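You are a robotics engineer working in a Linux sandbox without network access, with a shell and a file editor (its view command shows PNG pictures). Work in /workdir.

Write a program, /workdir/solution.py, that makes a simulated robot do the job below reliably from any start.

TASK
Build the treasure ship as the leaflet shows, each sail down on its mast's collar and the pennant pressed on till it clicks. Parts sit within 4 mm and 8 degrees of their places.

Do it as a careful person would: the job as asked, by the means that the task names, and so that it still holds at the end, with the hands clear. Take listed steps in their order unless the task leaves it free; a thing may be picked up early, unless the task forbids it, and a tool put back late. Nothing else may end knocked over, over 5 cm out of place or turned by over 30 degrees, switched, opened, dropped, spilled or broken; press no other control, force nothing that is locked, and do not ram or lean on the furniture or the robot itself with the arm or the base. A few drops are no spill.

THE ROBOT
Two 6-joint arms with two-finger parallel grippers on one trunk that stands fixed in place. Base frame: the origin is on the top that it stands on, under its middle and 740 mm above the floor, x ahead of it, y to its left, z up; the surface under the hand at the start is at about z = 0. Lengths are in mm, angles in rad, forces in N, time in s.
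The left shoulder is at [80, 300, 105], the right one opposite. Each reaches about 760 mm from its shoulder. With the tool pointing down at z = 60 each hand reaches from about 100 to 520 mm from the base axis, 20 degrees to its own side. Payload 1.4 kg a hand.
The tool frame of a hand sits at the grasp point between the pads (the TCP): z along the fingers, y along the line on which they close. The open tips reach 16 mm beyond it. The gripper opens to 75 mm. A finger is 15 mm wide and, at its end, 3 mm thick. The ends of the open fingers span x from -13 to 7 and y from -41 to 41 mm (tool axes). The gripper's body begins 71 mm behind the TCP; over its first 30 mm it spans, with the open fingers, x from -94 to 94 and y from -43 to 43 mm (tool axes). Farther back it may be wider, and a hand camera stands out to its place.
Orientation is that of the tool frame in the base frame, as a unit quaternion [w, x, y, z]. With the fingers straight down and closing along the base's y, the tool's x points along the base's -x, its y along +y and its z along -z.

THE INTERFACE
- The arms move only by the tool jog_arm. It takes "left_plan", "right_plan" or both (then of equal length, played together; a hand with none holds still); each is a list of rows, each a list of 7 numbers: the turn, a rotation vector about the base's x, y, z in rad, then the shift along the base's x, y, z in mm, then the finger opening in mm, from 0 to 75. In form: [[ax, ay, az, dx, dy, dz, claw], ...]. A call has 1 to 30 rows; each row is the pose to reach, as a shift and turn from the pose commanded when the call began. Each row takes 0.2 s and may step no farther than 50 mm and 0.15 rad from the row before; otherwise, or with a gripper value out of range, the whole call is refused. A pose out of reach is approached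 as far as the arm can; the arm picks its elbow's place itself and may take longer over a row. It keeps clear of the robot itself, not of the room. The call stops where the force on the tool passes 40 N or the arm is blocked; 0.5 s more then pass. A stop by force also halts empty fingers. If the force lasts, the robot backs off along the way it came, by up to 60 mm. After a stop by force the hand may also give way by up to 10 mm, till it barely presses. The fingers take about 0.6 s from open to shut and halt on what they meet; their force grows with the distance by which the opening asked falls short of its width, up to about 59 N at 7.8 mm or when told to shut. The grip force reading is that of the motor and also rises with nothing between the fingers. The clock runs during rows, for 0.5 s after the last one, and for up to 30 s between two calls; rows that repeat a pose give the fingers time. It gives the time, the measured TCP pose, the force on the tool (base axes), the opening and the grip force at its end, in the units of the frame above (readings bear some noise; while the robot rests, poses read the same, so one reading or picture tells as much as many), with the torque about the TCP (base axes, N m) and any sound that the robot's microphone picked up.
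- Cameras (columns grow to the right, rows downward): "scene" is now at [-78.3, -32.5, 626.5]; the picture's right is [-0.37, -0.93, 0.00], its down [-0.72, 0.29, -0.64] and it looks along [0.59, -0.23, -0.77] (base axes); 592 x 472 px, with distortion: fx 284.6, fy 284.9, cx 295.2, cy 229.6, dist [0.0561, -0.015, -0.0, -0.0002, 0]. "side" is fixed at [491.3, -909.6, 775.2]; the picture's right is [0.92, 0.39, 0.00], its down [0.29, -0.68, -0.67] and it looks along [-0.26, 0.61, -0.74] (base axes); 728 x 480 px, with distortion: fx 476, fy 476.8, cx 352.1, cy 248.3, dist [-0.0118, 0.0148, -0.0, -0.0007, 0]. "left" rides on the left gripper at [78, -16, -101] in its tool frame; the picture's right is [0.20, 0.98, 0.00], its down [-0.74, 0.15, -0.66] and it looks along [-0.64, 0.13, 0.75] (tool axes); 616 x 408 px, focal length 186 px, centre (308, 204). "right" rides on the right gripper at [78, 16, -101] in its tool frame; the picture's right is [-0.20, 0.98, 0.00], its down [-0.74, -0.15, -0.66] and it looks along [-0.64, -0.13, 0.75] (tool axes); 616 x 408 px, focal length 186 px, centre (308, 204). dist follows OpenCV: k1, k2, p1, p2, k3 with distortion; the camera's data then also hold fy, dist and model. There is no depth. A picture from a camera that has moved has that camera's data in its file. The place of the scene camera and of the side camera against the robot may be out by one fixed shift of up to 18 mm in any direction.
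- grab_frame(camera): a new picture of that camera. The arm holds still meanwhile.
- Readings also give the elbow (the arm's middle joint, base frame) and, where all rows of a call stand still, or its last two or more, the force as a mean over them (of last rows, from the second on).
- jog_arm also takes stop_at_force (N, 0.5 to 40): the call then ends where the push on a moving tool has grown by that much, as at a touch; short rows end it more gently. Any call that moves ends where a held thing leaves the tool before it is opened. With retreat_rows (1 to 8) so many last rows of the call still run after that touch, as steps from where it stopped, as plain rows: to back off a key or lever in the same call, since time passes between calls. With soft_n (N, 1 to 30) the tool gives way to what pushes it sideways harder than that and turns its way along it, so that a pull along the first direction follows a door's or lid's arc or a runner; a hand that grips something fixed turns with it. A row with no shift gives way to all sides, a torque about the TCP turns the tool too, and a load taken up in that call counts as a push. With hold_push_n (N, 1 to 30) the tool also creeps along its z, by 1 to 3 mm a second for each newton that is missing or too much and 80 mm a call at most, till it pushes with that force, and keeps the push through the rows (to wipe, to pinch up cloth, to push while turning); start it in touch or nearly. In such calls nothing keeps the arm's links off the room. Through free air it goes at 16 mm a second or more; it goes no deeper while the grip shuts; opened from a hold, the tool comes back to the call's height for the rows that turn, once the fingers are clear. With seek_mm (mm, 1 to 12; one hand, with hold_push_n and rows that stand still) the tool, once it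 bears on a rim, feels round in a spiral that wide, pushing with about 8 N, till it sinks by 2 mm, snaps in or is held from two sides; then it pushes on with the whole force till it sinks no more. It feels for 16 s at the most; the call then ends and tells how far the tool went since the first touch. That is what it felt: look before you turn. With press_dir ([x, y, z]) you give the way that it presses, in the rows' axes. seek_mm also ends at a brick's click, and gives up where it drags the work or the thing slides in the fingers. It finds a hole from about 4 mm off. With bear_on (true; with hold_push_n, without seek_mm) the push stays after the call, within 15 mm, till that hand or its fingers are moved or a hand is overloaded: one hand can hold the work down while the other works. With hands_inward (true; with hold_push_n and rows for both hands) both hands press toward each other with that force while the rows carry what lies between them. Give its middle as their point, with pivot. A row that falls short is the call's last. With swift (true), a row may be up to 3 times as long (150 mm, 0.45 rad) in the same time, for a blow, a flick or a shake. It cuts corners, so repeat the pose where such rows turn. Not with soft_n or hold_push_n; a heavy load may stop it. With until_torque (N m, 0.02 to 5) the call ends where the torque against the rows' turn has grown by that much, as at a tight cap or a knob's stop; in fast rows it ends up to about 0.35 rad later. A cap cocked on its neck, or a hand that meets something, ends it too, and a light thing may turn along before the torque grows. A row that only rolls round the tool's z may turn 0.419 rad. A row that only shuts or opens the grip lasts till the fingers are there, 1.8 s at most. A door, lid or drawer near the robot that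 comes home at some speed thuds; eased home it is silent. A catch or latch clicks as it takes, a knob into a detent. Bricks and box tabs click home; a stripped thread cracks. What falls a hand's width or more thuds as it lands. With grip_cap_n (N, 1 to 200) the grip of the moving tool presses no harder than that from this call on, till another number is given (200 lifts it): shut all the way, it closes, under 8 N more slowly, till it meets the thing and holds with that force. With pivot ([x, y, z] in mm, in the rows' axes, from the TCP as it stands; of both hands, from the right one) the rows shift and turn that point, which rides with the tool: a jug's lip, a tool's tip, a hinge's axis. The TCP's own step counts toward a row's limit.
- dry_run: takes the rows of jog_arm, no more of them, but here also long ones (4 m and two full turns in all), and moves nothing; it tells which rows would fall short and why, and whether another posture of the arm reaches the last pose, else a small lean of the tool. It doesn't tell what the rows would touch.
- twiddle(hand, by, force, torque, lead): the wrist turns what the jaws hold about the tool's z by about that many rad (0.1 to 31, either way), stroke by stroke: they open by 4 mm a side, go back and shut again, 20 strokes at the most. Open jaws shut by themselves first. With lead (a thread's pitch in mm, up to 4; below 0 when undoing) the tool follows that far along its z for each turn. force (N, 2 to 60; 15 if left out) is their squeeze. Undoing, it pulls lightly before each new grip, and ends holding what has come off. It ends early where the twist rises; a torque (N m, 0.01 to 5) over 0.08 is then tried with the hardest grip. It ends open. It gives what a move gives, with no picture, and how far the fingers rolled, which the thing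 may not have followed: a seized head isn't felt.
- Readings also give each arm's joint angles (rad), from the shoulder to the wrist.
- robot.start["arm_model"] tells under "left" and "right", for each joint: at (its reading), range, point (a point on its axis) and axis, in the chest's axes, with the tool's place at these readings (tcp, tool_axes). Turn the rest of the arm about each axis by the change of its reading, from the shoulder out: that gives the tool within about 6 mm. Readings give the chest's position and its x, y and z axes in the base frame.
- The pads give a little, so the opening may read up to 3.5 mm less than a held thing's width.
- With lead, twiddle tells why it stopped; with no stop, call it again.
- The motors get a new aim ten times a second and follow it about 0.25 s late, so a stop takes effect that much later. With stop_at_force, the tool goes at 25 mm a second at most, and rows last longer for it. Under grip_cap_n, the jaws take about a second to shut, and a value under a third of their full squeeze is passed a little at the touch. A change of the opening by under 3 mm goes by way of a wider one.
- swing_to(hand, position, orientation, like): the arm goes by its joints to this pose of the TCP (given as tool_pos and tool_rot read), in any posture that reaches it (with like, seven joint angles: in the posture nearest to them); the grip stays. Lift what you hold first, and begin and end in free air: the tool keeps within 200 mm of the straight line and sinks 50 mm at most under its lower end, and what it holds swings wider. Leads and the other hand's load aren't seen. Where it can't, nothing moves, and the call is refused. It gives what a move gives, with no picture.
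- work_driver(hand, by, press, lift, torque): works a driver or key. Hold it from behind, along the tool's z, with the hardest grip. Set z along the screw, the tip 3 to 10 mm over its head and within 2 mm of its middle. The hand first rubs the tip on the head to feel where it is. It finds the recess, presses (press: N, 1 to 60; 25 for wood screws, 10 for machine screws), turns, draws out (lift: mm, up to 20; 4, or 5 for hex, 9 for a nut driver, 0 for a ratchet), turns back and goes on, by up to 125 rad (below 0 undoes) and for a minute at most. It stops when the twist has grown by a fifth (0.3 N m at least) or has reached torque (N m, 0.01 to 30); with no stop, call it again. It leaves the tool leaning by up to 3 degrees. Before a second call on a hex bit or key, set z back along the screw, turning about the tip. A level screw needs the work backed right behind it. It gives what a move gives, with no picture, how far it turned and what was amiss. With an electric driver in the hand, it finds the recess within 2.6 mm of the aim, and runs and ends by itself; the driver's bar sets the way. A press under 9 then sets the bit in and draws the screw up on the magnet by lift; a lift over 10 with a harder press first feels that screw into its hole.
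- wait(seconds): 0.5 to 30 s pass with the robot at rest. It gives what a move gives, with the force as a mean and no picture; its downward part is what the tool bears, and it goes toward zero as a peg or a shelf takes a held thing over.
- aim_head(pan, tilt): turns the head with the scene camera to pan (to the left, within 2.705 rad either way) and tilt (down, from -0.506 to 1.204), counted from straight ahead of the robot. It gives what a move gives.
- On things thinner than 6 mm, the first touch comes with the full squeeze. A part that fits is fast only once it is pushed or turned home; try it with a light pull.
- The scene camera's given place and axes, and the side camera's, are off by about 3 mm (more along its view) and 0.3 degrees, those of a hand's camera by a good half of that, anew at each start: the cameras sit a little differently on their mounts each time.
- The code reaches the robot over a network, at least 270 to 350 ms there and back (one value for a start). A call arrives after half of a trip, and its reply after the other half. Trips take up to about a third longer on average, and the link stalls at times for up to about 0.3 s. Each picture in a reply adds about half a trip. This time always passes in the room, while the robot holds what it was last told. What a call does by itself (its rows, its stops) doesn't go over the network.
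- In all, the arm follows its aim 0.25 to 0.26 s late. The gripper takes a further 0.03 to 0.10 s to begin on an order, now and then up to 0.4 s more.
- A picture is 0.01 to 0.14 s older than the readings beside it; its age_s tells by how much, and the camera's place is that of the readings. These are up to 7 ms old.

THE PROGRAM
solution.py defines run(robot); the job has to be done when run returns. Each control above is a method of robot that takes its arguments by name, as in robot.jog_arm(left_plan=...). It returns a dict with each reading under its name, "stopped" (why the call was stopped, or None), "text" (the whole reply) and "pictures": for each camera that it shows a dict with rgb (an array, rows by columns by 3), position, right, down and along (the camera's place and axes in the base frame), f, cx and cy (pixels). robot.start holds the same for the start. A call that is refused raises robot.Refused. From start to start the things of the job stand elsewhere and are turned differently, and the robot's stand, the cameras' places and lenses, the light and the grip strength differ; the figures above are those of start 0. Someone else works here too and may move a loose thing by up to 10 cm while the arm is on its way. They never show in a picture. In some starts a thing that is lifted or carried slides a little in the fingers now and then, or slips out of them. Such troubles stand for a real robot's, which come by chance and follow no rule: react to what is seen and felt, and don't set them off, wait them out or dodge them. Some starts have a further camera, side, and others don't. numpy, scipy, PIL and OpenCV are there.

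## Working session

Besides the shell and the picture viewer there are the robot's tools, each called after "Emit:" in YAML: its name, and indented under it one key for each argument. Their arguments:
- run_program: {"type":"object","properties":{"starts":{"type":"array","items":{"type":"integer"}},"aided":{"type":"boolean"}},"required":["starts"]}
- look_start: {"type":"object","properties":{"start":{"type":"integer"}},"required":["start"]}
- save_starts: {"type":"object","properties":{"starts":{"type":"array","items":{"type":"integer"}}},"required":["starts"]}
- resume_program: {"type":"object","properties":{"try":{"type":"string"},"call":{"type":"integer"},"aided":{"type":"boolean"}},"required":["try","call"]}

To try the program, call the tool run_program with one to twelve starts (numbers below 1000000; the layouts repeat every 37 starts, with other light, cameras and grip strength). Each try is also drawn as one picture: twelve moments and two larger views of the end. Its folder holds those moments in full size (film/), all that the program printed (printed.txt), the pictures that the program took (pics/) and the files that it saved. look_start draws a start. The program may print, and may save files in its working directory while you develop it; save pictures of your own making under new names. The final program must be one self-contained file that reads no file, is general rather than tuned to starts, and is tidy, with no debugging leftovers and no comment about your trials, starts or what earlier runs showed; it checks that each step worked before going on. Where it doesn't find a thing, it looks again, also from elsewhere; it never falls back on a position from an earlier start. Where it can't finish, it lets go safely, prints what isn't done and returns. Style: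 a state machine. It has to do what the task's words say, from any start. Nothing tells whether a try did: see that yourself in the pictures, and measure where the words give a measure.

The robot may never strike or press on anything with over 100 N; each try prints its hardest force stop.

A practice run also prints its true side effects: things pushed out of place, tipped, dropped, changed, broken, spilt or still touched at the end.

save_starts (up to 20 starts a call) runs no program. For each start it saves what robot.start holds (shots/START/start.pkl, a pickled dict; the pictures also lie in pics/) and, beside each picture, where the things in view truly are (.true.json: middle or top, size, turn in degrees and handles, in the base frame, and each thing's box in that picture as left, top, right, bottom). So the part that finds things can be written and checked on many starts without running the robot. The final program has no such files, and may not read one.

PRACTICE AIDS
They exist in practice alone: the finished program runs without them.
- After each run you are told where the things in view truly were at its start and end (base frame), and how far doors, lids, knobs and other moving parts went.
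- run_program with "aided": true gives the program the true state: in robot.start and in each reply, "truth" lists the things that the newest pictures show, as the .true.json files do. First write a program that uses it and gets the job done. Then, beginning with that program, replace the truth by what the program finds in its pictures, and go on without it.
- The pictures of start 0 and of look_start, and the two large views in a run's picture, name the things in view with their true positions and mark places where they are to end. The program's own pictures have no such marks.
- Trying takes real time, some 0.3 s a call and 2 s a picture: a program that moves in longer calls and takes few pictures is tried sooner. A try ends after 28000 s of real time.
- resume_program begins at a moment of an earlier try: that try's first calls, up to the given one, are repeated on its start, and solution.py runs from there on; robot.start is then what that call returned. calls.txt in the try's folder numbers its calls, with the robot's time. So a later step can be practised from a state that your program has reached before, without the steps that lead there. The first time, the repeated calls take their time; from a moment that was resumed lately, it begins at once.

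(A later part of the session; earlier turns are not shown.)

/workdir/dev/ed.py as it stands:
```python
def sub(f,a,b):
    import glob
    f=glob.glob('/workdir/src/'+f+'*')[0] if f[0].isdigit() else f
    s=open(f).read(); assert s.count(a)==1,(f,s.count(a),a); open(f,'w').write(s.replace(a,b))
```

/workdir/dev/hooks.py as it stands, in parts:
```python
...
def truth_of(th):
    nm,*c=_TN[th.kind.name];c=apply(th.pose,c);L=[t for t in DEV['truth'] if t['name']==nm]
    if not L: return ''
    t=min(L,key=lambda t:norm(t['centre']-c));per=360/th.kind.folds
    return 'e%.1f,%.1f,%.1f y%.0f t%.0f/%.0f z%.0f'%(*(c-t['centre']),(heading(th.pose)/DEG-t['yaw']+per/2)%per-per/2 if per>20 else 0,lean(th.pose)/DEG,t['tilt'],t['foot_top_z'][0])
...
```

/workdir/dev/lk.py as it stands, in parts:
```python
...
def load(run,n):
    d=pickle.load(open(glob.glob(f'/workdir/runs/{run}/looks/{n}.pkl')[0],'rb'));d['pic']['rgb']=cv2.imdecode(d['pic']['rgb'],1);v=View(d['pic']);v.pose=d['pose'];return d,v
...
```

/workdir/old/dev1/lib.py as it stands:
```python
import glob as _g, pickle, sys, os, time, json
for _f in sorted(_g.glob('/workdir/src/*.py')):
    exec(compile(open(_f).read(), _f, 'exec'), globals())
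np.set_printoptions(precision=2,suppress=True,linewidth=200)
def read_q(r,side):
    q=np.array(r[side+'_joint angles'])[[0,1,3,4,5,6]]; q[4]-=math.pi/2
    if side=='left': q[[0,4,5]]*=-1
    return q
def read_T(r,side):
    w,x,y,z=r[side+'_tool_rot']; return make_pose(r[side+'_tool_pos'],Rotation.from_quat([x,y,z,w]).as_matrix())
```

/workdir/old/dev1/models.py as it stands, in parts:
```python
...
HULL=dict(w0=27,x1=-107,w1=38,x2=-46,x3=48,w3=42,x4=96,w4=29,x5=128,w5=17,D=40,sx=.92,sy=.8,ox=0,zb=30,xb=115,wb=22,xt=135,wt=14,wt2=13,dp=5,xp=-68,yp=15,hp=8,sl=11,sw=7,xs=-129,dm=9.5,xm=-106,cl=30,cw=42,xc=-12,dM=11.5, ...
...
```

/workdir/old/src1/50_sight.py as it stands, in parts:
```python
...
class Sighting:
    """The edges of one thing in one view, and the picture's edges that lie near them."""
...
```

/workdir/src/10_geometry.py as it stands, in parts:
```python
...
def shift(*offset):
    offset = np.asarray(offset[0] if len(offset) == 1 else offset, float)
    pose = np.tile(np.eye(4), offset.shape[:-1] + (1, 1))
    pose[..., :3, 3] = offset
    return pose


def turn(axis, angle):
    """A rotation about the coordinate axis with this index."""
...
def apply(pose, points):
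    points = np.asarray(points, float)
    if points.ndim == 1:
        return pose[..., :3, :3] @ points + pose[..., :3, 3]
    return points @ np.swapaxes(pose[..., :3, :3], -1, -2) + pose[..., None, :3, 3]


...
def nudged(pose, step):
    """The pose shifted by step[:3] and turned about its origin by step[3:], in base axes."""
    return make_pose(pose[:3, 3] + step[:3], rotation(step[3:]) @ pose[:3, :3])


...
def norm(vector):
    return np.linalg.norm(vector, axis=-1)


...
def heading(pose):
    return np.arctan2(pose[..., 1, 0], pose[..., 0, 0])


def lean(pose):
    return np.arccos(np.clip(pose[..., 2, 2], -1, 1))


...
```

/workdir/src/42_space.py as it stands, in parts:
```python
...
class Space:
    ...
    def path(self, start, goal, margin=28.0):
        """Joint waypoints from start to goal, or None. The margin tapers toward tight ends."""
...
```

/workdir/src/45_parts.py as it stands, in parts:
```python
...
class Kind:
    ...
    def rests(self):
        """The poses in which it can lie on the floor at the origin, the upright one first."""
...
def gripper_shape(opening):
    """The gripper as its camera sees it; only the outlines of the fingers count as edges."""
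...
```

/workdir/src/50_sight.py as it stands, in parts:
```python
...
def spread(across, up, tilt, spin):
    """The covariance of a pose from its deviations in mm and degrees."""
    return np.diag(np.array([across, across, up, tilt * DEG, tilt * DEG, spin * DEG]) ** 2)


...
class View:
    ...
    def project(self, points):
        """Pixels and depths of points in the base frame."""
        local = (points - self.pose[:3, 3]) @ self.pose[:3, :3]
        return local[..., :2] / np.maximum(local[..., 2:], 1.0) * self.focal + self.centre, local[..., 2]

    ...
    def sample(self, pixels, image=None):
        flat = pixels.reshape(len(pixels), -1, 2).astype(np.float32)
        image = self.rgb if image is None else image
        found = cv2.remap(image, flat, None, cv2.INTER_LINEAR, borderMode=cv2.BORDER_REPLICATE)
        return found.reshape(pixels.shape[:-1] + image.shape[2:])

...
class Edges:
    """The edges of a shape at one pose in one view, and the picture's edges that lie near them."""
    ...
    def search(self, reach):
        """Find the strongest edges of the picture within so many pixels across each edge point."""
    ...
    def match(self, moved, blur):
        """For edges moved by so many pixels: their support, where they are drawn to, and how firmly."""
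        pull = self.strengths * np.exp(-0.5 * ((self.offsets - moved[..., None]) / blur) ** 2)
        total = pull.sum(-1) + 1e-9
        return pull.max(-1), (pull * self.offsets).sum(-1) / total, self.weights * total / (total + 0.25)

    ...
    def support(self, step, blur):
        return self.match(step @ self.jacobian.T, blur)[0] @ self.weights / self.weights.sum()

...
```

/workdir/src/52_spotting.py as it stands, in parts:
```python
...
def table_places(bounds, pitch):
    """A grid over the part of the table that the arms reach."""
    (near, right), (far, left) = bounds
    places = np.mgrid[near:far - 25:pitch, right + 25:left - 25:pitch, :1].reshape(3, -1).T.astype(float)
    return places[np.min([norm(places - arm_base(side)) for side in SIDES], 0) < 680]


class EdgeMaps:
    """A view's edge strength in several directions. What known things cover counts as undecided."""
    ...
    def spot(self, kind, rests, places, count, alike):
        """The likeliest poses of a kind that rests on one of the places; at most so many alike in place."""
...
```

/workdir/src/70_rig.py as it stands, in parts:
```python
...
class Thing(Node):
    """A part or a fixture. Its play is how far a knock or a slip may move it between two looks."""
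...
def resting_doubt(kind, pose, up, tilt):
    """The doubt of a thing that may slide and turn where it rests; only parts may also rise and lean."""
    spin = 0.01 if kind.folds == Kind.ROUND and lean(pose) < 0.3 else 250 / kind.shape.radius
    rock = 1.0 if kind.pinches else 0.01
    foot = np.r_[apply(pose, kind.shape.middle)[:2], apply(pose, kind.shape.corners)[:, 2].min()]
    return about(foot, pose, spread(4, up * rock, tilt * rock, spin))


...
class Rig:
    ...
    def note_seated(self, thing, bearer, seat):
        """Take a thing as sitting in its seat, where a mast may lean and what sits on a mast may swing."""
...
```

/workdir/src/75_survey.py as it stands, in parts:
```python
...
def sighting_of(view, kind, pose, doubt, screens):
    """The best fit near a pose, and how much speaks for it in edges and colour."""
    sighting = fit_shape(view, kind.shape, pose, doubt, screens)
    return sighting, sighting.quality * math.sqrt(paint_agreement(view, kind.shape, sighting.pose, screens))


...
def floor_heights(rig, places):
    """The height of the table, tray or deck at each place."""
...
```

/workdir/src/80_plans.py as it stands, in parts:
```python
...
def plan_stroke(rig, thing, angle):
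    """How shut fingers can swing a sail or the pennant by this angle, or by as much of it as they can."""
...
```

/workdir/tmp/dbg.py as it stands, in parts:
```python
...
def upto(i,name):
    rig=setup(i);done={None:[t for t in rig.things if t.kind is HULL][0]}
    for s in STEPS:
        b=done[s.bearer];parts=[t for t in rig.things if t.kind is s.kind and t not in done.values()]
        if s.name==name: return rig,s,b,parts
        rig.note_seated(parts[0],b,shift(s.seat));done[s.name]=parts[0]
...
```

```bash
cd /workdir; cat src/85_handling.py src/90_job.py
```

```text
# --------------------------------------------------------------------------
# Handling: taking a part, fitting it, laying it down, swinging it round a mast.
# --------------------------------------------------------------------------

GRIP = 32.0
POISE, LAG = 5.5, 4.2  # Heights in mm: over an entry while lining up, and behind the command once a part bears on something.
FEELERS = ((0, 0), (0, 0), (1, 0), (-1, 0), (0, 1), (0, -1), (2, 0), (-2, 0), (3, 0), (-3, 0))  # Along and across the line of sight.


def has_strayed(thing, pose):
    return norm(apply(thing.pose, thing.shape.corners) - apply(pose, thing.shape.corners)).max() > 16


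def back_off(rig, arm):
    rig.glide(arm, arm.tool.pose @ shift(0, 0, -STAND_OFF), 8)


def let_go(rig, arm):
    arm.held = None
    rig.set_fingers(arm, opening_for(arm.width, PLAY_TO_LEAVE))
    back_off(rig, arm)


def take(rig, move, rise):
    arm, thing = move.arm, move.thing
    thing.local = inverse(thing.parent.pose) @ move.source
    rig.park(rig.other(arm))
    arm.opening = opening_for(move.width, PLAY_TO_TAKE)
    rig.reach(arm, thing.pose @ move.grasp @ shift(0, 0, -STAND_OFF))
    if not rig.look(arm, thing)[0] >= SEEN:
        raise Unseen(thing)
    if has_strayed(thing, move.source):
        raise Setback(f"the {thing.kind.name} has moved")
    for back in (STAND_OFF - 8, 22, 0, 0, 0):
        seen = rig.settle(arm, thing.pose @ move.grasp @ shift(0, 0, -back), thing)[0]
        error = (inverse(arm.tool.pose) @ thing.pose @ move.grasp)[:3, 3]
        if seen < SEEN - 0.12 or has_strayed(thing, move.source):
            rig.glide(arm, arm.tool.pose @ shift(0, 0, back - STAND_OFF), 8)
            raise Unseen(thing)
        if norm(error) < 1.7:
            break
    rig.set_fingers(arm, 0, grip_cap_n=GRIP)
    note("grasp", error, arm.width, move.width)  # dev
    if arm.width < max(1.0, move.width - 3.5) or arm.width > move.width + 3:
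        rig.set_fingers(arm, opening_for(max(move.width, arm.width), PLAY_TO_TAKE))
        back_off(rig, arm)
        raise Unseen(thing)
    rig.note_held(thing, arm)
    rig.look(arm, thing)
    rig.glide(arm, shift(0, 0, rise + 4) @ arm.tool.pose, 6)
    rig.look(arm, thing)
    note("in hand", dd(thing.local, inverse(move.grasp)), arm.width)  # dev


def lower(rig, arm, seat, heights):
    """Lower a held part through heights over a seat till it bears on something; gives its height then."""
    thing = arm.held
    for height in heights:
        rig.glide(arm, shift(0, 0, height) @ seat @ inverse(thing.local), 3.5, WIGGLE)
        reached = thing.pose[2, 3] - seat[2, 3]
        note("lower", height, dd(thing.pose, seat))  # dev
        if reached - height > LAG:
            break
    return reached


class Fitting:
    """Puts a held part into its seat: lines it up by sight, feels whether it goes in, and tries beside if it doesn't."""

    def __init__(self, rig, arm, step, hull, bearer, yaw):
        self.rig, self.arm, self.thing, self.step, self.hull, self.bearer = rig, arm, arm.held, step, hull, bearer
        self.seat = shift(step.seat) @ turn(2, yaw)

    def line(self, entry, aside):
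        """The pose at the foot of the upright line on which the part passes an entry, so far aside."""
        first = self.step.entries[0]
        if entry == first:
            return shift(aside - first * Z) @ self.bearer.pose @ self.seat @ shift(first * Z)
        pose = self.hull.pose @ shift(self.bearer.local[:3, 3]) @ self.seat
        return nudged(pose, np.r_[0, 0, 0, np.cross(Z, aside) / (first - entry)])

    def poise(self, height, entry, aside):
        for _ in range(3):
            pose = shift(0, 0, height) @ self.line(entry, aside) @ inverse(self.thing.local)
            if self.rig.settle(self.arm, pose, self.hull, self.bearer, self.thing)[1] < SEEN - 0.05:
                raise Unseen(self.bearer)
            error = difference(self.thing.pose, self.line(entry, aside))
            note("poise", height, error[:3], error[3:] / DEG)  # dev
            if norm(error[:2]) < (0.9 if height < entry + 10 else 3) and norm(error[3:]) < 1.5 * DEG:
                return

    def checkpoints(self, entry):
        """The heights at which to feel whether the part is still going down, till just over the next entry."""
        end = next((lower_entry + POISE for lower_entry in self.step.entries if lower_entry < entry), None)
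        heights = [entry - 7] + list(np.arange(entry - 14, (end or 0) + 3, -18))
        return heights + ([end] if end else [-6, -12])

    def has_clicked(self):
        return any(sound in self.rig.heard for sound in ("snap", "click"))

    def passes(self, entry):
        """Try to get the part past an entry, and after the last one home."""
        rig, arm, misjudged = self.rig, self.arm, np.zeros(3)
        heights = self.checkpoints(entry)
        for ahead, across in FEELERS:
            sight = unit(apply(self.line(entry, np.zeros(3)), self.step.clear * Z) - arm.camera.pose[:3, 3])
            forth = unit(sight * (1, 1, 0))
            aside = misjudged + 1.5 * (ahead * forth + across * np.cross(Z, forth))
            self.poise(entry + POISE, entry, aside)
            reached = lower(rig, arm, self.line(entry, aside), heights)
            if self.thing.kind is PENNANT:
                for newtons in (5, 9, 14):
                    if not self.has_clicked() and -7 < reached < entry - 3:
                        rig.press(arm, newtons)
                if self.has_clicked():
                    return True
            elif -7 < reached < max(heights[-1] + POISE + 4, min(entry / 2, 6)):
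                return True
            if abs(reached - entry) < 6:
                misjudged = -forth * np.clip((reached - entry) * norm(sight[:2]) / max(-sight[2], 0.4), -4, 4)
            note("BLOCKED", reached, entry, misjudged)  # dev
            rig.glide(arm, shift(0, 0, entry + POISE + 3 - reached) @ arm.tool.pose, 5)
        return False

    def run(self):
        rig, arm, step, centred = self.rig, self.arm, self.step, np.zeros(3)
        rig.reach(arm, shift(0, 0, step.clear + HOVER) @ self.line(step.entries[0], centred) @ inverse(self.thing.local))
        rig.look(arm, self.hull, self.bearer, self.thing)
        self.poise(step.clear + HOVER - 3, step.entries[0], centred)
        rig.heard = ""
        if not all(self.passes(entry) for entry in step.entries):
            raise Setback(f"the {step.name} doesn't go in")
        rig.press(arm, 0)
        rig.note_seated(self.thing, self.bearer, shift(step.seat) if self.thing.kind in MASTS else self.seat)


def lay_down(rig, arm, pose):
    thing = arm.held
    for tray, stand, place in stands(rig, thing.kind):
        if norm(place - pose[:3, 3]) < 7 and lean(pose) < 0.3:
            Fitting(rig, arm, stand, tray, tray, heading(pose) - heading(tray.pose)).run()
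            rig.note_resting(thing, thing.pose)
            break
    else:
        rig.reach(arm, shift(0, 0, LIFT) @ pose @ inverse(thing.local))
        rig.look(arm, thing)
        rig.settle(arm, shift(0, 0, HOVER) @ pose @ inverse(thing.local), thing)
        lower(rig, arm, pose, (2, -5, -10))
        rig.press(arm, 0)
        rig.note_resting(thing, shift(*(thing.pose - pose)[:2, 3], 0) @ pose)
    let_go(rig, arm)
    if not rig.look(arm, thing)[0] >= SEEN:
        raise Unseen(thing)


def swing(rig, thing, stroke):
    """Push a sail or the pennant round its mast, the last bit by sight."""
    arm, way, goal = stroke.arm, np.sign(stroke.angle), heading(thing.local) + stroke.angle
    rig.park(rig.other(arm))
    rig.set_fingers(arm, 0)
    rig.reach(arm, stroke_tools(thing.pose, stroke.axes, stroke.point, -way * RUN_UP) @ shift(0, 0, -STAND_OFF))
    if rig.look(arm, thing.parent, thing)[1] < SEEN:
        raise Unseen(thing)
    for back in (STAND_OFF / 2, 0):
        rig.settle(arm, stroke_tools(thing.pose, stroke.axes, stroke.point, -way * RUN_UP) @ shift(0, 0, -back), thing.parent, thing)
    start, pushed = thing.pose, -RUN_UP
    further = RUN_UP + way * wrap(goal - heading(thing.local)) - 8 * DEG
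    for _ in range(6):
        angles = np.linspace(pushed, pushed + further, int(abs(further) / STROKE_STEP) + 2)[1:]
        rig.play(arm, [arm.aim_for(tool) for tool in stroke_tools(start, stroke.axes, stroke.point, way * angles)])
        thing.local = thing.local @ turn(2, way * (max(angles[-1], 0) - max(pushed, 0)))
        rig.belief.loosen(thing, thing.play)
        seen = rig.look(arm, thing.parent, thing)[1]
        pushed, further = angles[-1], min(way * wrap(goal - heading(thing.local)), 10 * DEG)
        note("swung", pushed / DEG, heading(thing.local) / DEG)  # dev
        if further < 1.5 * DEG or not seen >= SEEN or pushed > abs(stroke.angle) + 15 * DEG:
            break
    rig.glide(arm, stroke_tools(start, stroke.axes, stroke.point, way * max(pushed - RUN_UP, -RUN_UP)), 4)
    back_off(rig, arm)
# --------------------------------------------------------------------------
# The job, as a state machine: each state does its work and returns the next one.
# --------------------------------------------------------------------------


class Shipwright:
    MOST_SETBACKS, MOST_MOVES, MOST_REVIEWS = 7, 14, 3
    TRUE_TO = 3.5 * DEG

    def __init__(self, robot):
        self.rig, self.hull, self.missing = Rig(robot), None, []
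        self.fitted, self.checked = {}, set()  # By the step's name: the part in its seat, and whether it was seen to be right.
        self.step, self.move, self.setback, self.shunned = None, None, None, []
        self.setbacks, self.moves, self.reviews = Counter(), Counter(), 0

    def run(self):
        state = self.survey
        while state:
            try:
                note("STATE", state.__name__, self.step and self.step.name)  # dev
                dev_save(self, state)  # dev
                state = state()
            except (Setback, self.rig.robot.Refused) as setback:
                print(f"{state.__name__}: {setback}")
                note("SETBACK", setback)  # dev
                self.setback = setback
                self.setbacks[self.step] += 1
                hopeless = self.hull is None or self.setbacks[self.step] > self.MOST_SETBACKS + 3
                state = self.finish if hopeless else self.recover

    # The states.

    def survey(self):
        self.missing = survey(self.rig)
        self.hull = next((thing for thing in self.rig.things if thing.kind is HULL), None)
        return self.choose if self.hull else self.finish

    def choose(self):
        step = next((step for step in STEPS if step.name not in self.checked and self.is_open(step)), None)
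        if step is not self.step:
            self.step, self.shunned = step, []
        if step is None:
            return self.review
        if step.name in self.fitted:
            return self.check
        parts = [thing for thing in self.rig.things if thing.kind is step.kind and thing not in self.fitted.values()]
        if not parts:
            return self.search
        self.moves[step] += 1
        self.move = plan_move(self.rig, parts, step, self.bearer(step).pose @ shift(step.seat), self.shunned)
        dev_move(self.move)  # dev
        return self.fetch

    def search(self):
        Search(self.rig, self.missing, fallen=True).run(24)
        if not any(thing.kind is self.step.kind and thing not in self.fitted.values() for thing in self.rig.things):
            self.setbacks[self.step] += 3
            raise Setback(f"the {self.step.name} isn't found")
        return self.choose

    def fetch(self):
        move = self.move
        self.shunned.append(move.source @ move.grasp)
        take(self.rig, move, LIFT if move.thing.parent is World else self.step.clear + HOVER)
        return self.fit if move.last else self.lay_down

    def lay_down(self):
        lay_down(self.rig, self.move.arm, self.move.target)
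        self.shunned = []
        return self.choose

    def fit(self):
        move, bearer = self.move, self.bearer(self.step)
        yaw = heading(inverse(bearer.pose) @ move.target)
        Fitting(self.rig, move.arm, self.step, self.hull, bearer, round(yaw / (5 * DEG)) * 5 * DEG).run()
        self.fitted[self.step.name] = move.thing
        let_go(self.rig, move.arm)
        return self.check

    def check(self):
        thing = self.fitted[self.step.name]
        if not self.is_seen(thing):
            raise Unseen(thing)
        if not self.is_seated(self.step):
            self.undo(thing)
            raise Setback(f"the {self.step.name} doesn't sit right")
        if not self.is_true(thing):
            return self.trim
        self.checked.add(self.step.name)
        return self.choose

    def trim(self):
        thing = self.fitted[self.step.name]
        self.moves[self.step] += 1
        swing(self.rig, thing, plan_stroke(self.rig, thing, -heading(thing.local)))
        return self.choose

    def review(self):
        """Look the ship over from two sides; whatever is in doubt is checked again."""
        self.reviews += 1
        things, seen, used = list(self.fitted.values()), set(), []
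        points = np.vstack([apply(thing.pose, thing.shape.skin[::30]) for thing in things + [self.hull]])
        for _ in range(2):
            arm = point_camera(self.rig, points, np.ones(len(points)), 280, used=used)
            seen.update(thing for thing, quality in zip(things, self.rig.look(arm, self.hull, *things)[1:]) if quality >= SEEN)
            used.append(arm.camera.pose[:3, 3])
        doubtful = {step.name for step in STEPS if step.name in self.checked
                    and not (self.fitted[step.name] in seen and self.is_seated(step) and self.is_true(self.fitted[step.name], 1.4))}
        note("doubtful", doubtful)  # dev
        self.checked -= doubtful
        return self.choose if doubtful and self.reviews < self.MOST_REVIEWS else self.finish

    def recover(self):
        """Get the hands empty and clear, then look for whatever went missing."""
        for arm in self.rig.arms.values():
            if arm.held:
                self.put_aside(arm)
        if isinstance(self.setback, Dropped) or (isinstance(self.setback, Unseen) and not self.is_seen(self.setback.thing)):
            self.seek(self.setback.thing)
        return self.choose

    def finish(self):
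        for arm in self.rig.arms.values():
            with contextlib.suppress(Setback, self.rig.robot.Refused):
                if arm.held:
                    self.put_aside(arm)
                self.rig.park(arm)
        undone = [step.name for step in STEPS if step.name not in self.checked]
        print("Not done: " + ", ".join(undone) if undone else "The ship is built.")
        dev_end(self)  # dev

    # What the states share.

    def bearer(self, step):
        return self.fitted.get(step.bearer) if step.bearer else self.hull

    def is_open(self, step):
        return self.bearer(step) and self.setbacks[step] <= self.MOST_SETBACKS and self.moves[step] <= self.MOST_MOVES

    def is_seated(self, step):
        local = self.fitted[step.name].local
        return norm(local[:3, 3] - step.seat) < 4 and lean(local) < 7 * DEG

    def is_true(self, thing, leniency=1.0):
        return thing.kind.vane is None or abs(heading(thing.local)) < self.TRUE_TO * leniency

    def is_seen(self, thing):
        """Whether a thing is where it should be, as seen from here or else from other places."""
        rig, used = self.rig, []
        watched = [other for other in (thing.parent, thing) if other in rig.things]
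        arm = min(rig.arms.values(), key=lambda arm: norm(arm.tool.pose[:3, 3] - thing.middle))
        for _ in range(3):
            if used or norm(arm.tool.pose[:3, 3] - thing.middle) > 200:
                points = apply(thing.pose, thing.shape.skin[::10])
                arm = point_camera(rig, points, np.ones(len(points)), 230, ignored=[thing], used=used)
            if rig.look(arm, *watched)[-1] >= SEEN:
                return True
            used.append(arm.camera.pose[:3, 3])
        return False

    def undo(self, thing):
        """Take the step that fitted this part as not done, and those that build on it."""
        for name, other in list(self.fitted.items()):
            if thing in (other, other.parent):
                del self.fitted[name]
                self.checked.discard(name)

    def seek(self, thing):
        """Look for a thing around where it was last known to be."""
        if not thing.kind.pinches:
            find_fixture_again(self.rig, thing)
            return
        self.undo(thing)
        self.rig.things.remove(thing)
        self.missing.append(thing)
        self.shunned = []
        Search(self.rig, self.missing, fallen=True, around=thing.middle).run(9)

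    def put_aside(self, arm):
        """Lay down what an arm holds: at a free spot, or else where it came from."""
        rig, thing = self.rig, arm.held
        if self.move.last and norm(thing.pose[:2, 3] - self.move.target[:2, 3]) < 25:
            rise = self.move.target[2, 3] + self.step.clear + HOVER - thing.pose[2, 3]
            rig.glide(arm, shift(0, 0, max(rise, 0)) @ arm.tool.pose, 6)
        pose = place_to_leave(rig, arm)
        lay_down(rig, arm, self.move.source if pose is None or lean(pose) > lean(self.move.source) + 0.3 else pose)


def run(robot):
    robot = Spy(robot)  # dev
    Shipwright(robot).run()
```

```bash
cd /workdir; cat dev/lib.py dev/hooks.py dev/ed.py lg; cat tmp/cal.py; cat dev/lk.py; ls runs | tail -8
```

```text
import os
os.environ.setdefault('OMP_NUM_THREADS','1');os.environ.setdefault('OPENBLAS_NUM_THREADS','1')
import glob as _g, pickle, sys, time, json
for _f in sorted(_g.glob('/workdir/src/*.py'))+['/workdir/dev/hooks.py']:
    exec(compile(open(_f).read(), _f, 'exec'), globals())
KINDS={k.name:k for k in list(globals().values()) if isinstance(k,Kind)}
def read_q(r,side):
    q=np.array(r[side+'_joint angles'])[[0,1,3,4,5,6]]; q[4]-=math.pi/2
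    if side=='left': q[[0,4,5]]*=-1
    return q
def read_T(r,side):
    w,x,y,z=r[side+'_tool_rot']; return make_pose(r[side+'_tool_pos'],Rotation.from_quat([x,y,z,w]).as_matrix())
# dev hooks, exec'd after src
import time as _time, pickle as _pickle
np.set_printoptions(precision=1,suppress=True,linewidth=200)
DEV=dict(share={},t=0,n=0,truth=[],pic=0,t0=_time.time())
def note(*a):
    with open('log.txt','a') as f: print('%d/%.0f'%(DEV['n'],DEV['t']),*[round(float(x),2) if isinstance(x,(float,np.floating)) else x for x in a],file=f)
def dd(a,b): return difference(a,b)*[1,1,1,1/DEG,1/DEG,1/DEG]
class Spy:
    def __init__(s,r): s._r=r;s.start=r.start;s.Refused=r.Refused
    def __getattr__(s,n):
        def f(**k):
            r=getattr(s._r,n)(**k);DEV['n']+=1;DEV['t']=r.get('time_s',DEV['t'])
            if 'left_tool_pos' in r: DEV['last']=r
            if n=='grab_frame': DEV['truth']=r.get('truth',[]);DEV['picture']=r['pictures'][k['camera']]
            for t in r['text'].split('\n'):
                if t and t!='taken' and not t.startswith(('left_','right_','time_s','chest','head pan','stops so far')) and t!='done' and 'allow a turn' not in t: note('TEXT',t[:200])
            return r
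        return f
_TN={'hull':('ship hull',0,0,29),'short mast':('short mast',0,0,73),'tall mast':('tall mast',0,0,100),'small sail':('small sail',-16.5,1.2,37),'large sail':('large sail',-27.1,.95,50),'cabin':('ship cabin',0,0,14),'roof':('cabin roof',0,0,13),'chest':('treasure chest',0,0,14.5),'barrel':('barrel',0,0,15),'rudder':('rudder',-13.5,0,28),'pennant':('masthead pennant',-13.2,0,13),'rigging tray':('ship rigging tray',0,0,13),'cargo tray':('ship cargo tray',0,0,12),'leaflet':('treasure ship leaflet',0,0,133)}
def truth_of(th):
    nm,*c=_TN[th.kind.name];c=apply(th.pose,c);L=[t for t in DEV['truth'] if t['name']==nm]
    if not L: return ''
    t=min(L,key=lambda t:norm(t['centre']-c));per=360/th.kind.folds
    return 'e%.1f,%.1f,%.1f y%.0f t%.0f/%.0f z%.0f'%(*(c-t['centre']),(heading(th.pose)/DEG-t['yaw']+per/2)%per-per/2 if per>20 else 0,lean(th.pose)/DEG,t['tilt'],t['foot_top_z'][0])
def dev_look(rig,arm,view,found):
    things,found=list(found),list(found.values())
    note('look',arm.side[0] if arm else 's',*['| %s %.2f%s %s'%(t.kind.name,q,{1.:'*',6.:'**'}.get(DEV['share'].pop(t,0),''),truth_of(t) if 'tray' not in t.kind.name else '') for t,q in zip(things,found) if q==q or t.kind.pinches])
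    if arm: view.pose=arm.camera.pose
    import os;os.makedirs('looks',exist_ok=True)
    _pickle.dump(dict(pic={**DEV['picture'],'rgb':cv2.imencode('.png',DEV['picture']['rgb'])[1]},truth=DEV['truth'],pose=view.pose,tool=arm and arm.tool.pose,width=arm and arm.width,all=[(t.kind.name,t.pose) for t in rig.things],things=[(t.kind.name,t.pose,q) for t,q in zip(things,found)]),open('looks/%d.pkl'%DEV['n'],'wb'))
def dev_suspect(tag,s,score):
    th=Thing(s.kind);th.local=s.pose
    if s.score>.4 and (score is None or score>0):
        with open('suspects.txt','a') as f: print(DEV['n'],tag,s.kind.name,'|%.2f %.2f|'%(s.score,score or 0),th.middle.round(),truth_of(th),file=f)
def dev_move(m):
    t=[m.source@m.grasp,m.target@m.grasp]
    note('===== move',m.thing.kind.name,m.arm.side,'cost %.1f'%m.cost,'w',m.width,'at',m.grasp[:3,3],m.grasp[:3,2],'pitch',[round(180-lean(a)/DEG) for a in t],'from',m.source[:3,3].round(),'LAST' if m.last else 'to',m.target[:3,3].round(),round(heading(m.target)/DEG))
def _consts():
    ks=[k for k in list(globals().values()) if isinstance(k,Kind)]
    return {**{'k'+k.name:k for k in ks},**{'s'+k.name:k.shape for k in ks},**{'p'+s.name:s for s in STEPS}}
def dev_save(job,state):
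    import os;os.makedirs('states',exist_ok=True);ids={id(v):k for k,v in _consts().items()}
    class P(_pickle.Pickler):
        def persistent_id(s,o): return 'robot' if isinstance(o,Spy) else ids.get(id(o))
    with open('states/%d.pkl'%DEV['n'],'wb') as f: P(f).dump((job,state.__name__))
def dev_load(path,robot=None):
    c={**_consts(),'robot':robot}
    class U(_pickle.Unpickler):
        def persistent_load(s,k): return c[k]
    return U(open(path,'rb')).load()
Dropped.__reduce__=Unseen.__reduce__=lambda s:(Setback.__new__,(type(s),),s.__dict__)
def dev_resume(robot,path):
    import os
    job,state=dev_load(path,Spy(robot));DEV['n']=int(os.path.basename(path)[:-4]);job.survey=getattr(job,state);job.run()
def dev_end(job):
    for n,t in job.fitted.items(): note('END',n,dd(t.local,shift([s for s in STEPS if s.name==n][0].seat)))
    print(DEV['n'],round(_time.time()-DEV['t0']),round(_time.process_time()))
def sub(f,a,b):
    import glob
    f=glob.glob('/workdir/src/'+f+'*')[0] if f[0].isdigit() else f
    s=open(f).read(); assert s.count(a)==1,(f,s.count(a),a); open(f,'w').write(s.replace(a,b))
#!/bin/bash
# lg RUN_START from to [pattern]
d=runs/${1%_*}_start${1#*_}
awk -F/ -v a=$2 -v b=$3 '$1>=a && $1<=b' /workdir/$d/log.txt | grep -v "stops so far" | grep -E "${4:-.}" | sed 's/rigging tray/rig/; s/cargo tray/cargo/; s/  */ /g' | cut -c1-${W:-190}
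# offline: first looks with the new prior
import sys; sys.path.insert(0,'/workdir/tmp')
from d4 import *
os.chdir('/workdir/tmp')
import lib
print([(r[2,:3]).round(2).tolist() for r in PENNANT.rests],[(r[2,:3]).round(2).tolist() for r in ROOF.rests],[(r[2,:3]).round(2).tolist() for r in CHEST.rests])
out=[]
lib.dev_look=lambda rig,arm,view,found: out.append(' '.join('%s%.2f%s'%(t.kind.name[0],q,{1.:'*',6.:'**'}.get(DEV['share'].pop(t,0),'')) for t,q in found.items() if q==q))
for run in ['015_start0','015_start3']+sorted(os.path.basename(p) for p in glob.glob('/workdir/runs/014*')):
    class R: start=pickle.load(open('/workdir/shots/%s/start.pkl'%run.split('start')[1],'rb'))
    rig=Rig(R);L=[(int(w[0].split('/')[0]),w[2]) for w in map(str.split,open(f'/workdir/runs/{run}/log.txt')) if w[1]=='look']
    d,v=load(run,[n for n,s in L if s=='s'][-1])
    for k,p in d['all']: rig.note_resting(Thing(KINDS[k]),p);rig.belief.loosen(rig.things[-1],spread(5,0,0,0))
    for side in SIDES:
        out.clear();arm=rig.arms[side]
        for n in [n for n,s in L if s==side[0]][:6]:
            d,v=load(run,n);R.grab_frame=lambda camera:dict(pictures={camera:d['pic']})
            if not out: rig.calibrate_camera(arm)
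            rig.look(arm,*[t for t in rig.things if t.kind is HULL])
            if len(out)==1: out[0]+=str(arm.linkage.errors[3:6]/DEG)
        print(run[2:],side[0],' | '.join(out),arm.linkage.errors[3:6]/DEG)
for n in (320,322,326,413,419,290,295,246,252):
    d,v=load('015_start3',n)
    for k,p,q in d['things']+[(k,p,0) for k,p in load('015_start3',322)[0]['all'][-1:] if n==320]:
        if 'mast' in k: print(n,round(q,2),round(fit_shape(v,KINDS[k].shape,p,spread(2,1,1,1),[(gripper_shape(round(d['width'])),d['tool'])]).quality,2))
# usage: lk.py run n1 n2 ...  (env FULL=1 whole picture, SZ size)
from models import *
def load(run,n):
    d=pickle.load(open(glob.glob(f'/workdir/runs/{run}/looks/{n}.pkl')[0],'rb'));d['pic']['rgb']=cv2.imdecode(d['pic']['rgb'],1);v=View(d['pic']);v.pose=d['pose'];return d,v
if __name__=='__main__':
    ims=[];run=None
    for n in sys.argv[1:]:
        if '_' in n: run=n.replace('_','_start');continue
        d,v=load(run,n);it=[(KINDS[k].shape,p) for k,p,q in d['things']]
        scr=it+[(KINDS[k].shape,p) for k,p in d['all'] if not any(np.allclose(p,b) for a,b in it)]+([(gripper_shape(round(d['width'])),d['tool'])] if d['tool'] is not None else [])
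        small=[i for i in it if i[0].radius<120] or it
        if os.environ.get('FULL') or not it: kw=dict(k=float(os.environ.get('FULL',1)),pad=0,box=[(0,0),v.size])
        else: kw=dict(size=int(os.environ.get('SZ',330)),pad=int(os.environ.get('PAD',30)),box=np.clip(np.vstack([v.project(apply(p,s.corners))[0] for s,p in small]),0,v.size))
        ims.append(overlay(v,[] if os.environ.get('RAW') else it,text=n+' '+' '.join('%.2f'%t[2] for t in d['things']),screens=scr,flip=d['tool'] is not None,**kw))
    grid(ims,min(len(ims),int(os.environ.get('COLS',2 if os.environ.get('FULL') else 4))))
014_start34
014_start36
014_start4
014_start8
014_start9
015_start0
015_start3
016_start0
```

```bash
cd /workdir; cat tmp/feas2.py; (OMP_NUM_THREADS=1 nohup python tmp/feas2.py $(seq 0 36) > tmp/feas_all.txt 2>&1 &) ; df -h /workdir | tail -1; du -sh runs
```

```text
import sys,time; sys.path.insert(0,'/workdir/dev')
from lay import *
os.chdir('/workdir/tmp')
LEAF=pickle.load(open('leaf.pkl','rb')) if os.path.exists('leaf.pkl') else {}
def setup(i):
    class R: start=pickle.load(open(f'/workdir/shots/{i}/start.pkl','rb'))
    rig=Rig(R)
    if i not in LEAF:
        v=View(R.start['pictures']['scene']);v.blot_balls(np.vstack([a.balls() for a in rig.arms.values()]))
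        f=max((fit_shape(v,LEAFLET.shape,shift(605,y,0)@turn(2,-math.pi/2),spread(15,6,.3,1)) for y in range(-240,241,30)),key=lambda f:f.quality)
        LEAF[i]=shift(*f.pose[:2,3],0)@turn(2,heading(f.pose));pickle.dump(LEAF,open('leaf.pkl','wb'))
    for k,p in layout(i): rig.note_resting(Thing(k),LEAF[i] if k is LEAFLET else shift(0,0,max(0,-p[2,3])+4*(i==36 and k is PENNANT)+3*(i in(8,31) and k is ROOF))@p)
    x,y=LEAF[i][:2,3];rig.table=(_,right),(far,left)=np.array([(-20,y-610),(x+120,y+610)])
    rig.barriers+=[block(2000,2000,2000,shift(x,y,0)) for x,y in((far+1000,0),(0,left+1020),(0,right-1020))]
    return rig
if __name__=='__main__':
  for i in map(int,sys.argv[1:]):
    rig=setup(i);done={None:[t for t in rig.things if t.kind is HULL][0]};out=[];t0=time.time()
    for s in STEPS:
        if s.bearer not in done: continue
        b=done[s.bearer];parts=[t for t in rig.things if t.kind is s.kind and t not in done.values()];o=''
        if not parts: continue
        th=parts[0]
        try:
            for n in range(5):
                m=plan_move(rig,parts,s,b.pose@shift(s.seat),[]);o+=m.arm.side[0]+('%.0f'%m.cost if n==0 else '');th=m.thing
                if m.last: break
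                rig.note_resting(th,m.target);o+='_'*int(lean(m.target)>.3)
            if s.kind in SAILS:
                rig.note_seated(th,b,inverse(b.pose)@m.target);o+='(%.0f'%(heading(th.local)/DEG)
                for n in range(4):
                    if abs(heading(th.local))<.02: break
                    st=plan_stroke(rig,th,-heading(th.local));th.local=th.local@turn(2,st.angle);o+=st.arm.side[0]
                o+=')'
        except Setback: o+='FAIL:'+s.name
        rig.note_seated(th,b,shift(s.seat));done[s.name]=th;out.append(o)
    print(i,*out,'%.0fs'%(time.time()-t0),flush=True)
/dev/vda        252G  3.6G   78G   5% /
1.5G	runs
```

```bash
cd /workdir; cat > tmp/mast.py <<'E'
import sys; sys.path.insert(0,'/workdir/dev')
from lk import *
os.chdir('/workdir/tmp')
def feats(v,kind,pose,screens):
    s,score=sighting_of(v,kind,pose,resting_doubt(kind,pose,1,3)+spread(2,2,.3,.3),screens)
    if s.count<20: return None
    e=Edges(v,kind.shape,s.pose,screens);e.search(3);sup=e.match(np.zeros(e.count),e.leeway)[0]
    dark=e.paints==PAINT['dark'];tips=(kind.shape.importance[e.index]>1)&~dark
    zc=kind.shape.solids[1].rings[...,2].mean()
    zs=np.r_[zc,np.linspace(10,kind.shape.high[2]-10,12)]
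    pts=apply(s.pose,np.outer(zs,Z));g=v.sample(v.project(pts)[0]).mean(1)
    return score,s.pose,dark.sum(),sup[dark].mean() if dark.any() else 0,tips.sum(),sup[tips].mean() if tips.any() else 0,g[0]/np.median(g[1:]),np.median(g[1:])/np.median(v.rgb)
for run,ns in (('015_start3',range(296,425)),):
    for n in ns:
        if not os.path.exists(f'/workdir/runs/{run}/looks/{n}.pkl'): continue
        d,v=load(run,n)
        if d['tool'] is None or d['width']<14 or d['tool'][2,3]<100: continue
        screens=[(KINDS[k].shape,p) for k,p in d['all'] if not('mast' in k and lean(p)>.5)]+[(gripper_shape(round(d['width'])),d['tool'])]
        class R: pass
        rig=R();rig.things=[]
        for k,p in d['all']: t=Thing(KINDS[k]);t.local=p;rig.things.append(t)
        pl=table_places(np.array([(-20,-700),(700,700)]),3);pl[:,2]=floor_heights(rig,pl);eye=v.pose[:3,3];pl=pl[norm(pl-eye)<390]
        maps=EdgeMaps(v,[s for s in screens if s[0] is not HULL.shape]);DEV['truth']=d['truth']
        for pose in maps.spot(SHORT_MAST,SHORT_MAST.rests[1:],pl,10,5):
            f=feats(v,SHORT_MAST,pose,screens)
            if f and f[0]>.5:
                t=Thing(SHORT_MAST);t.local=f[1]
                print(n,'%.2f'%f[0],'collar %d %.2f tips %d %.2f dark %.2f bright %.2f'%f[2:],f[1][:3,2].round(1),truth_of(t))
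E
python tmp/mast.py | head -70; cat tmp/feas_all.txt
```

```text
297 0.59 collar 16 0.17 tips 9 0.44 dark 0.86 bright 1.00 [ 0.2 -1.  -0.1] e171.1,-52.2,-75.9 y0 t96/0 z16
297 0.57 collar 17 0.12 tips 10 0.38 dark 1.18 bright 0.92 [ 0.1 -1.  -0. ] e174.0,-43.2,-78.3 y0 t92/0 z16
297 0.54 collar 18 0.17 tips 9 0.36 dark 0.87 bright 0.97 [ 0.   1.  -0.1] e173.3,-33.1,-78.5 y0 t94/0 z16
297 0.58 collar 17 0.16 tips 10 0.50 dark 1.18 bright 0.98 [-0.  1. -0.] e175.3,-39.5,-79.4 y0 t92/0 z16
297 0.59 collar 16 0.11 tips 8 0.48 dark 0.91 bright 1.00 [ 0.2 -1.  -0.1] e170.5,-37.4,-76.3 y0 t95/0 z16
298 0.55 collar 16 0.13 tips 11 0.40 dark 1.04 bright 0.98 [ 0.1 -1.  -0. ] e169.8,-43.0,-75.5 y0 t93/0 z16
298 0.61 collar 16 0.12 tips 6 0.50 dark 0.88 bright 0.99 [ 0.3 -1.  -0.1] e174.0,-51.6,-77.9 y0 t97/0 z16
298 0.53 collar 18 0.13 tips 11 0.46 dark 1.05 bright 0.98 [ 0.   1.  -0.1] e170.5,-30.9,-76.6 y0 t94/0 z16
298 0.55 collar 17 0.10 tips 11 0.45 dark 0.94 bright 1.00 [ 0.1 -1.  -0. ] e171.5,-37.7,-76.9 y0 t91/0 z16
300 0.57 collar 21 0.15 tips 14 0.26 dark 0.96 bright 0.92 [ 0.1 -1.  -0. ] e178.8,-52.8,-78.7 y0 t91/0 z16
300 0.59 collar 12 0.12 tips 13 0.24 dark 1.02 bright 0.93 [-0.1  1.   0.1] e179.5,-50.6,-79.5 y0 t86/0 z16
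300 0.55 collar 23 0.16 tips 15 0.24 dark 1.00 bright 0.91 [-0.  1. -0.] e174.1,-6.0,-77.6 y0 t92/0 z16
302 0.68 collar 25 0.26 tips 4 0.32 dark 0.97 bright 1.79 [-0.1 -1.  -0. ] e30.4,14.1,-73.7 y0 t91/0 z8
302 0.60 collar 25 0.20 tips 6 0.40 dark 0.95 bright 1.83 [ 0.1  1.  -0.1] e32.5,31.9,-73.3 y0 t97/0 z8
302 0.57 collar 24 0.22 tips 9 0.36 dark 1.11 bright 0.70 [ 0.1  1.  -0.1] e36.3,28.9,-69.8 y0 t94/0 z8
302 0.52 collar 25 0.31 tips 11 0.09 dark 0.81 bright 0.92 [-0.5 -0.8 -0.1] e-44.4,-54.3,-63.4 y0 t96/0 z8
308 0.52 collar 9 0.54 tips 11 0.31 dark 0.78 bright 1.11 [ 0.1  1.  -0. ] e30.9,52.1,-81.1 y0 t92/0 z16
310 0.64 collar 18 0.21 tips 3 0.52 dark 0.72 bright 0.93 [-0.1 -1.  -0. ] e30.7,22.7,-71.1 y0 t91/0 z8
310 0.61 collar 16 0.22 tips 5 0.43 dark 0.66 bright 1.01 [ 0.1  1.  -0.1] e33.0,41.7,-74.8 y0 t94/0 z8
320 0.52 collar 20 0.25 tips 12 0.15 dark 1.06 bright 1.01 [-0.5 -0.8  0.1] e-93.0,-132.1,-71.8 y0 t86/0 z8
320 0.51 collar 18 0.14 tips 6 0.49 dark 0.94 bright 0.84 [ 0.5  0.9 -0.1] e-87.1,-135.7,-74.7 y0 t99/0 z8
320 0.63 collar 27 0.20 tips 8 0.26 dark 0.98 bright 1.88 [-0.1 -1.  -0. ] e30.7,17.5,-72.2 y0 t91/0 z8
320 0.61 collar 23 0.19 tips 6 0.49 dark 1.03 bright 1.89 [ 0.1  1.  -0.1] e30.4,17.3,-73.6 y0 t97/0 z8
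320 0.58 collar 25 0.24 tips 12 0.37 dark 1.08 bright 1.84 [-0.1 -1.  -0. ] e27.5,-6.4,-71.2 y0 t91/0 z8
320 0.52 collar 24 0.24 tips 5 0.65 dark 1.00 bright 1.82 [ 0.1  1.  -0.2] e27.2,-13.1,-72.1 y0 t102/0 z8
351 0.51 collar 24 0.12 tips 8 0.29 dark 0.99 bright 1.41 [ 0.5  0.9 -0.1] e255.3,-78.5,-70.6 y0 t97/0 z8
353 0.54 collar 16 0.09 tips 11 0.27 dark 0.96 bright 1.41 [ 0.6  0.8 -0.1] e246.9,-91.1,-68.9 y0 t98/0 z8
0 r4 r4 r5 r4 l5 l5 r4 r5 r4 l4(-0) r6(60l) r6(100r) r7 15s
1 l4 l5 l5 l4 l6 l4 r4 r5 r4 r5(-100r) r6(40l) l5(100l) r15l 25s
2 r4 r5 l11r l5 r5 l5 r4 r5 r4 l4(0) r6(-60rFAIL:fore sail r6(100r) r18r 25s
3 l4 l4 l5 l4 l6 l4 r4 r5 l4 r7(100lr) r11l(-80l) r8(120llr) l13l 31s
4 l4 l5 r5 l4 l5 l4 r4 r5 r4 l5(20l) r5(-0) r10l(20l) l21r 19s
5 l4 l5 l5 l4 l4 l5 l4 r5 r4 l5(40l) r6(0) r7(0) r6 14s
6 l4 l4 l5 l4 l5 l4 r4 l6 l4 l5(-80l) l6(60lFAIL:fore sail l6(-80l) l13 20s
7 r4 l5 l6 r11 l5 l5 r4 r5 r4 l4(20l) l5(80r) r10l(20l) r13l 20s
8 r4 l5 r5 r4 l12 l5 r4 r5 r4 r6(120l) r6(80r) r10l(40l) r15r 22s
9 l4 l4 l5 l5 l4 l5 l4 r6 r4 l5(20l) r12l(80l) r7(-0) l6 20s
10 l4 l5 l5 l11 r5 l7 r4 r5 l4 l6(20llFAIL:aft sail l6(-120l) r8(100l) r14l 23s
11 l4 l4 l5 l5 l5 l5 l4 r5 r4 l5(20l) r6(-20r) r10l(20l) r13l 24s
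```

```bash
cd /workdir; cat > tmp/e.py <<'E'
import sys; sys.path.insert(0,'/workdir/dev')
from ed import sub
sub('50','Sighting = namedtuple("Sighting", "pose covariance quality count")','Sighting = namedtuple("Sighting", "pose covariance quality telltale count")  # Telltale: the quality at the most important edges.')
sub('50','return Sighting(pose, covariance, 0.0, 0)','return Sighting(pose, covariance, 0.0, 0.0, 0)')
sub('50','''    return Sighting(nudged(pose, taken[:6]), np.linalg.inv(matrix[best] + prior)[:6, :6], support[best], edges.count)''','''    important = shape.importance[edges.index] == shape.importance.max()
    telltale = edges.match(edges.jacobian @ steps[best], edges.leeway)[0] @ important / (important.sum() + 3)
    return Sighting(nudged(pose, taken[:6]), np.linalg.inv(matrix[best] + prior)[:6, :6], support[best], telltale, edges.count)''')
sub('75','''    return sighting, sighting.quality * math.sqrt(''','''    return sighting, min(sighting.quality, sighting.telltale + 0.17) * math.sqrt(''')
E
python tmp/e.py; cat tmp/dbg.py; sleep 400; cat tmp/feas_all.txt | tail -n +13
```

```text
import sys; sys.path.insert(0,'/workdir/tmp')
from feas2 import *
def upto(i,name):
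    rig=setup(i);done={None:[t for t in rig.things if t.kind is HULL][0]}
    for s in STEPS:
        b=done[s.bearer];parts=[t for t in rig.things if t.kind is s.kind and t not in done.values()]
        if s.name==name: return rig,s,b,parts
        rig.note_seated(parts[0],b,shift(s.seat));done[s.name]=parts[0]
if __name__=='__main__':
  for i,name in((4,'large sail'),(16,'large sail'),(4,'pennant')):
    rig,s,b,parts=upto(i,name)
    p=Planner(rig,parts[0],s,b.pose@shift(s.seat),[])
    print(i,name,parts[0].pose[:3,3],heading(parts[0].pose)/DEG,b.pose[:3,3],heading(b.pose)/DEG,np.isfinite(p.first[0]).sum(1),np.isfinite(p.last[0]).sum(1),p.first[0].shape,p.direct().cost)
    g=p.grasps
    for h in(0,1):
      for nm,c in(('first',p.first),('last',p.last)):
        for k in np.argsort(c[0][h])[:6]:
            if np.isfinite(c[0][h][k]): print('  ',h,nm,k,round(c[0][h][k],1),g.poses[k][:3,3],g.poses[k][:3,2],g.poses[k][:3,0],g.widths[k])
12 l4 l4 l5 l4 l5 l6 r4 r5 r4 r6(100r) r7(-60l) r7(-60l) r13l 26s
13 l4 l5 l5 l5 l6 l4 r4 r5 r4 l10(-60r) r6(0) l4(40l) r5 20s
14 l5 l5 l5 l5 l5 l5 r4 r5 r4 l5(20l) r5(80r) r9l(-0) r5 19s
15 l4 l4 l4 l4 l5 l4 r4 r5 r4 l6(120l) r6(-40r) r7(40l) l13l 25s
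16 l4 l4 l7 r5 r5 l12_r r4 r5 r4 r6(40l) r8(40l) r11r(-100r) r7 28s
17 r4 l4 r6 l6 r6 l11_r r4 r5 r4 r5(-60r) r5(-60r) r10r(-40r) r21ll 35s
18 r4 l4 l5 l10 r5 l12_r r4 r5 r4 r7(-100r) r7(40l) r5(-80r) r16l 30s
19 l5 l5 r5 r4 l6 l5 r4 r5 r4 l4(20l) r7(100r) r10l(40l) r13r 21s
20 l4 l4 l5 l4 l5 l4 r4 r5 r4 r5(20r) r8(-100l) l5(-40l) r10 15s
21 r4 l4 l5 l4 l5 l5 l4 r5 r4 r14(20l) r11(100r) l4(20l) r14l 24s
22 l4 l4 r5 r5 r5 l7 r4 r5 r4 r6(-100r) r8(40l) l7(80l) r8 18s
23 l5 l5 l12r r4 l5 l13 r4 r5 r4 r6(-20r) r12r(-0) r11l(60l) r5 22s
24 l4 l4 r5 r4 r7 r9 r4 r5 r4 r5(-80r) r8(40l) r6(-100r) r12 20s
25 l4 l5 l12r r4 r4 l11_r r4 r5 r4 r5(-0) r12r(-40l) r5(-0) r5 31s
26 l4 r4 l6 l6 r4 l4 r4 r5 r4 r5(40r) r12r(80r) r10r(20r) r14r 22s
27 r4 r4 r7 r4 l5 l5 l4 r5 r4 r7(20r) r7(-100rl) r10l(-20l) r13r 23s
28 r4 l5 r5 l6 l5 l4 r4 r5 r4 l6(40l) r6(-120rr) l5(40l) r23r 25s
```

```bash
cd /workdir; cat > tmp/st.py <<'E'
import sys; sys.path.insert(0,'/workdir/tmp')
from dbg import *
for i,name in((2,'fore sail'),(6,'fore sail'),(10,'aft sail')):
    rig,s,b,parts=upto(i,name);th=parts[0]
    print(i,name,b.pose[:3,3],heading(b.pose)/DEG)
    for a in (-60,-40,-20,-10,-5,5,10,20,40,60):
        rig.note_seated(th,b,shift(s.seat)@turn(2,a*DEG))
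        try:
            st=plan_stroke(rig,th,-a*DEG);print('  ',a,st.arm.side,round(st.angle/DEG),st.axes[:3,2].round(2))
        except Setback: print('  ',a,'fail')
E
python tmp/st.py; tail -n 8 tmp/feas_all.txt
```

```text
2 fore sail [ 306.3 -305.2   16. ] -88.0
   -60 right 5 [ 0.4  0.2 -0.9]
   -40 right 5 [ 0.2  0.4 -0.9]
   -20 fail
   -10 left 10 [-0.  -0.9 -0.3]
   -5 left 5 [-0.  -0.9 -0.3]
   5 left -5 [ 0.8 -0.5 -0.3]
   10 left -10 [ 0.8 -0.5 -0.3]
   20 left -20 [ 0.8 -0.5 -0.3]
   40 left -40 [ 0.8 -0.5 -0.3]
   60 left -60 [ 0.8 -0.5 -0.3]
6 fore sail [314.1 308.3  16. ] 82.0
   -60 left 60 [ 0.8  0.  -0.6]
   -40 left 40 [ 0.8  0.  -0.6]
   -20 left 20 [ 0.8  0.  -0.6]
   -10 right 10 [ 0.8  0.5 -0.3]
   -5 right 5 [ 0.8  0.5 -0.3]
   5 fail
   10 fail
   20 fail
   40 fail
   60 left -10 [ 0.2  0.  -1. ]
10 aft sail [382.1 -41.7  16. ] 121.99999999999999
   -60 right 60 [ 0.9  0.  -0.3]
   -40 right 40 [ 0.8  0.5 -0.3]
   -20 right 20 [ 0.7  0.4 -0.6]
   -10 right 10 [ 0.7  0.4 -0.6]
   -5 right 5 [ 0.7  0.4 -0.6]
   5 right -5 [ 0.   0.5 -0.9]
   10 fail
   20 left -5 [-0.  -0.8 -0.6]
   40 left -25 [-0.  -0.8 -0.6]
   60 left -45 [-0.  -0.8 -0.6]
23 l5 l5 l12r r4 l5 l13 r4 r5 r4 r6(-20r) r12r(-0) r11l(60l) r5 22s
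24 l4 l4 r5 r4 r7 r9 r4 r5 r4 r5(-80r) r8(40l) r6(-100r) r12 20s
25 l4 l5 l12r r4 r4 l11_r r4 r5 r4 r5(-0) r12r(-40l) r5(-0) r5 31s
26 l4 r4 l6 l6 r4 l4 r4 r5 r4 r5(40r) r12r(80r) r10r(20r) r14r 22s
27 r4 r4 r7 r4 l5 l5 l4 r5 r4 r7(20r) r7(-100rl) r10l(-20l) r13r 23s
28 r4 l5 r5 l6 l5 l4 r4 r5 r4 l6(40l) r6(-120rr) l5(40l) r23r 25s
29 r4 r4 r5 r4 r5 r9 r4 r5 r4 r7(-120r) r22l(100l) r13r(0) r6 20s
30 r4 r4 l7 r4 r5 l5 r4 r5 r4 r5(40r) r15(0) r4(20r) r6 18s
```

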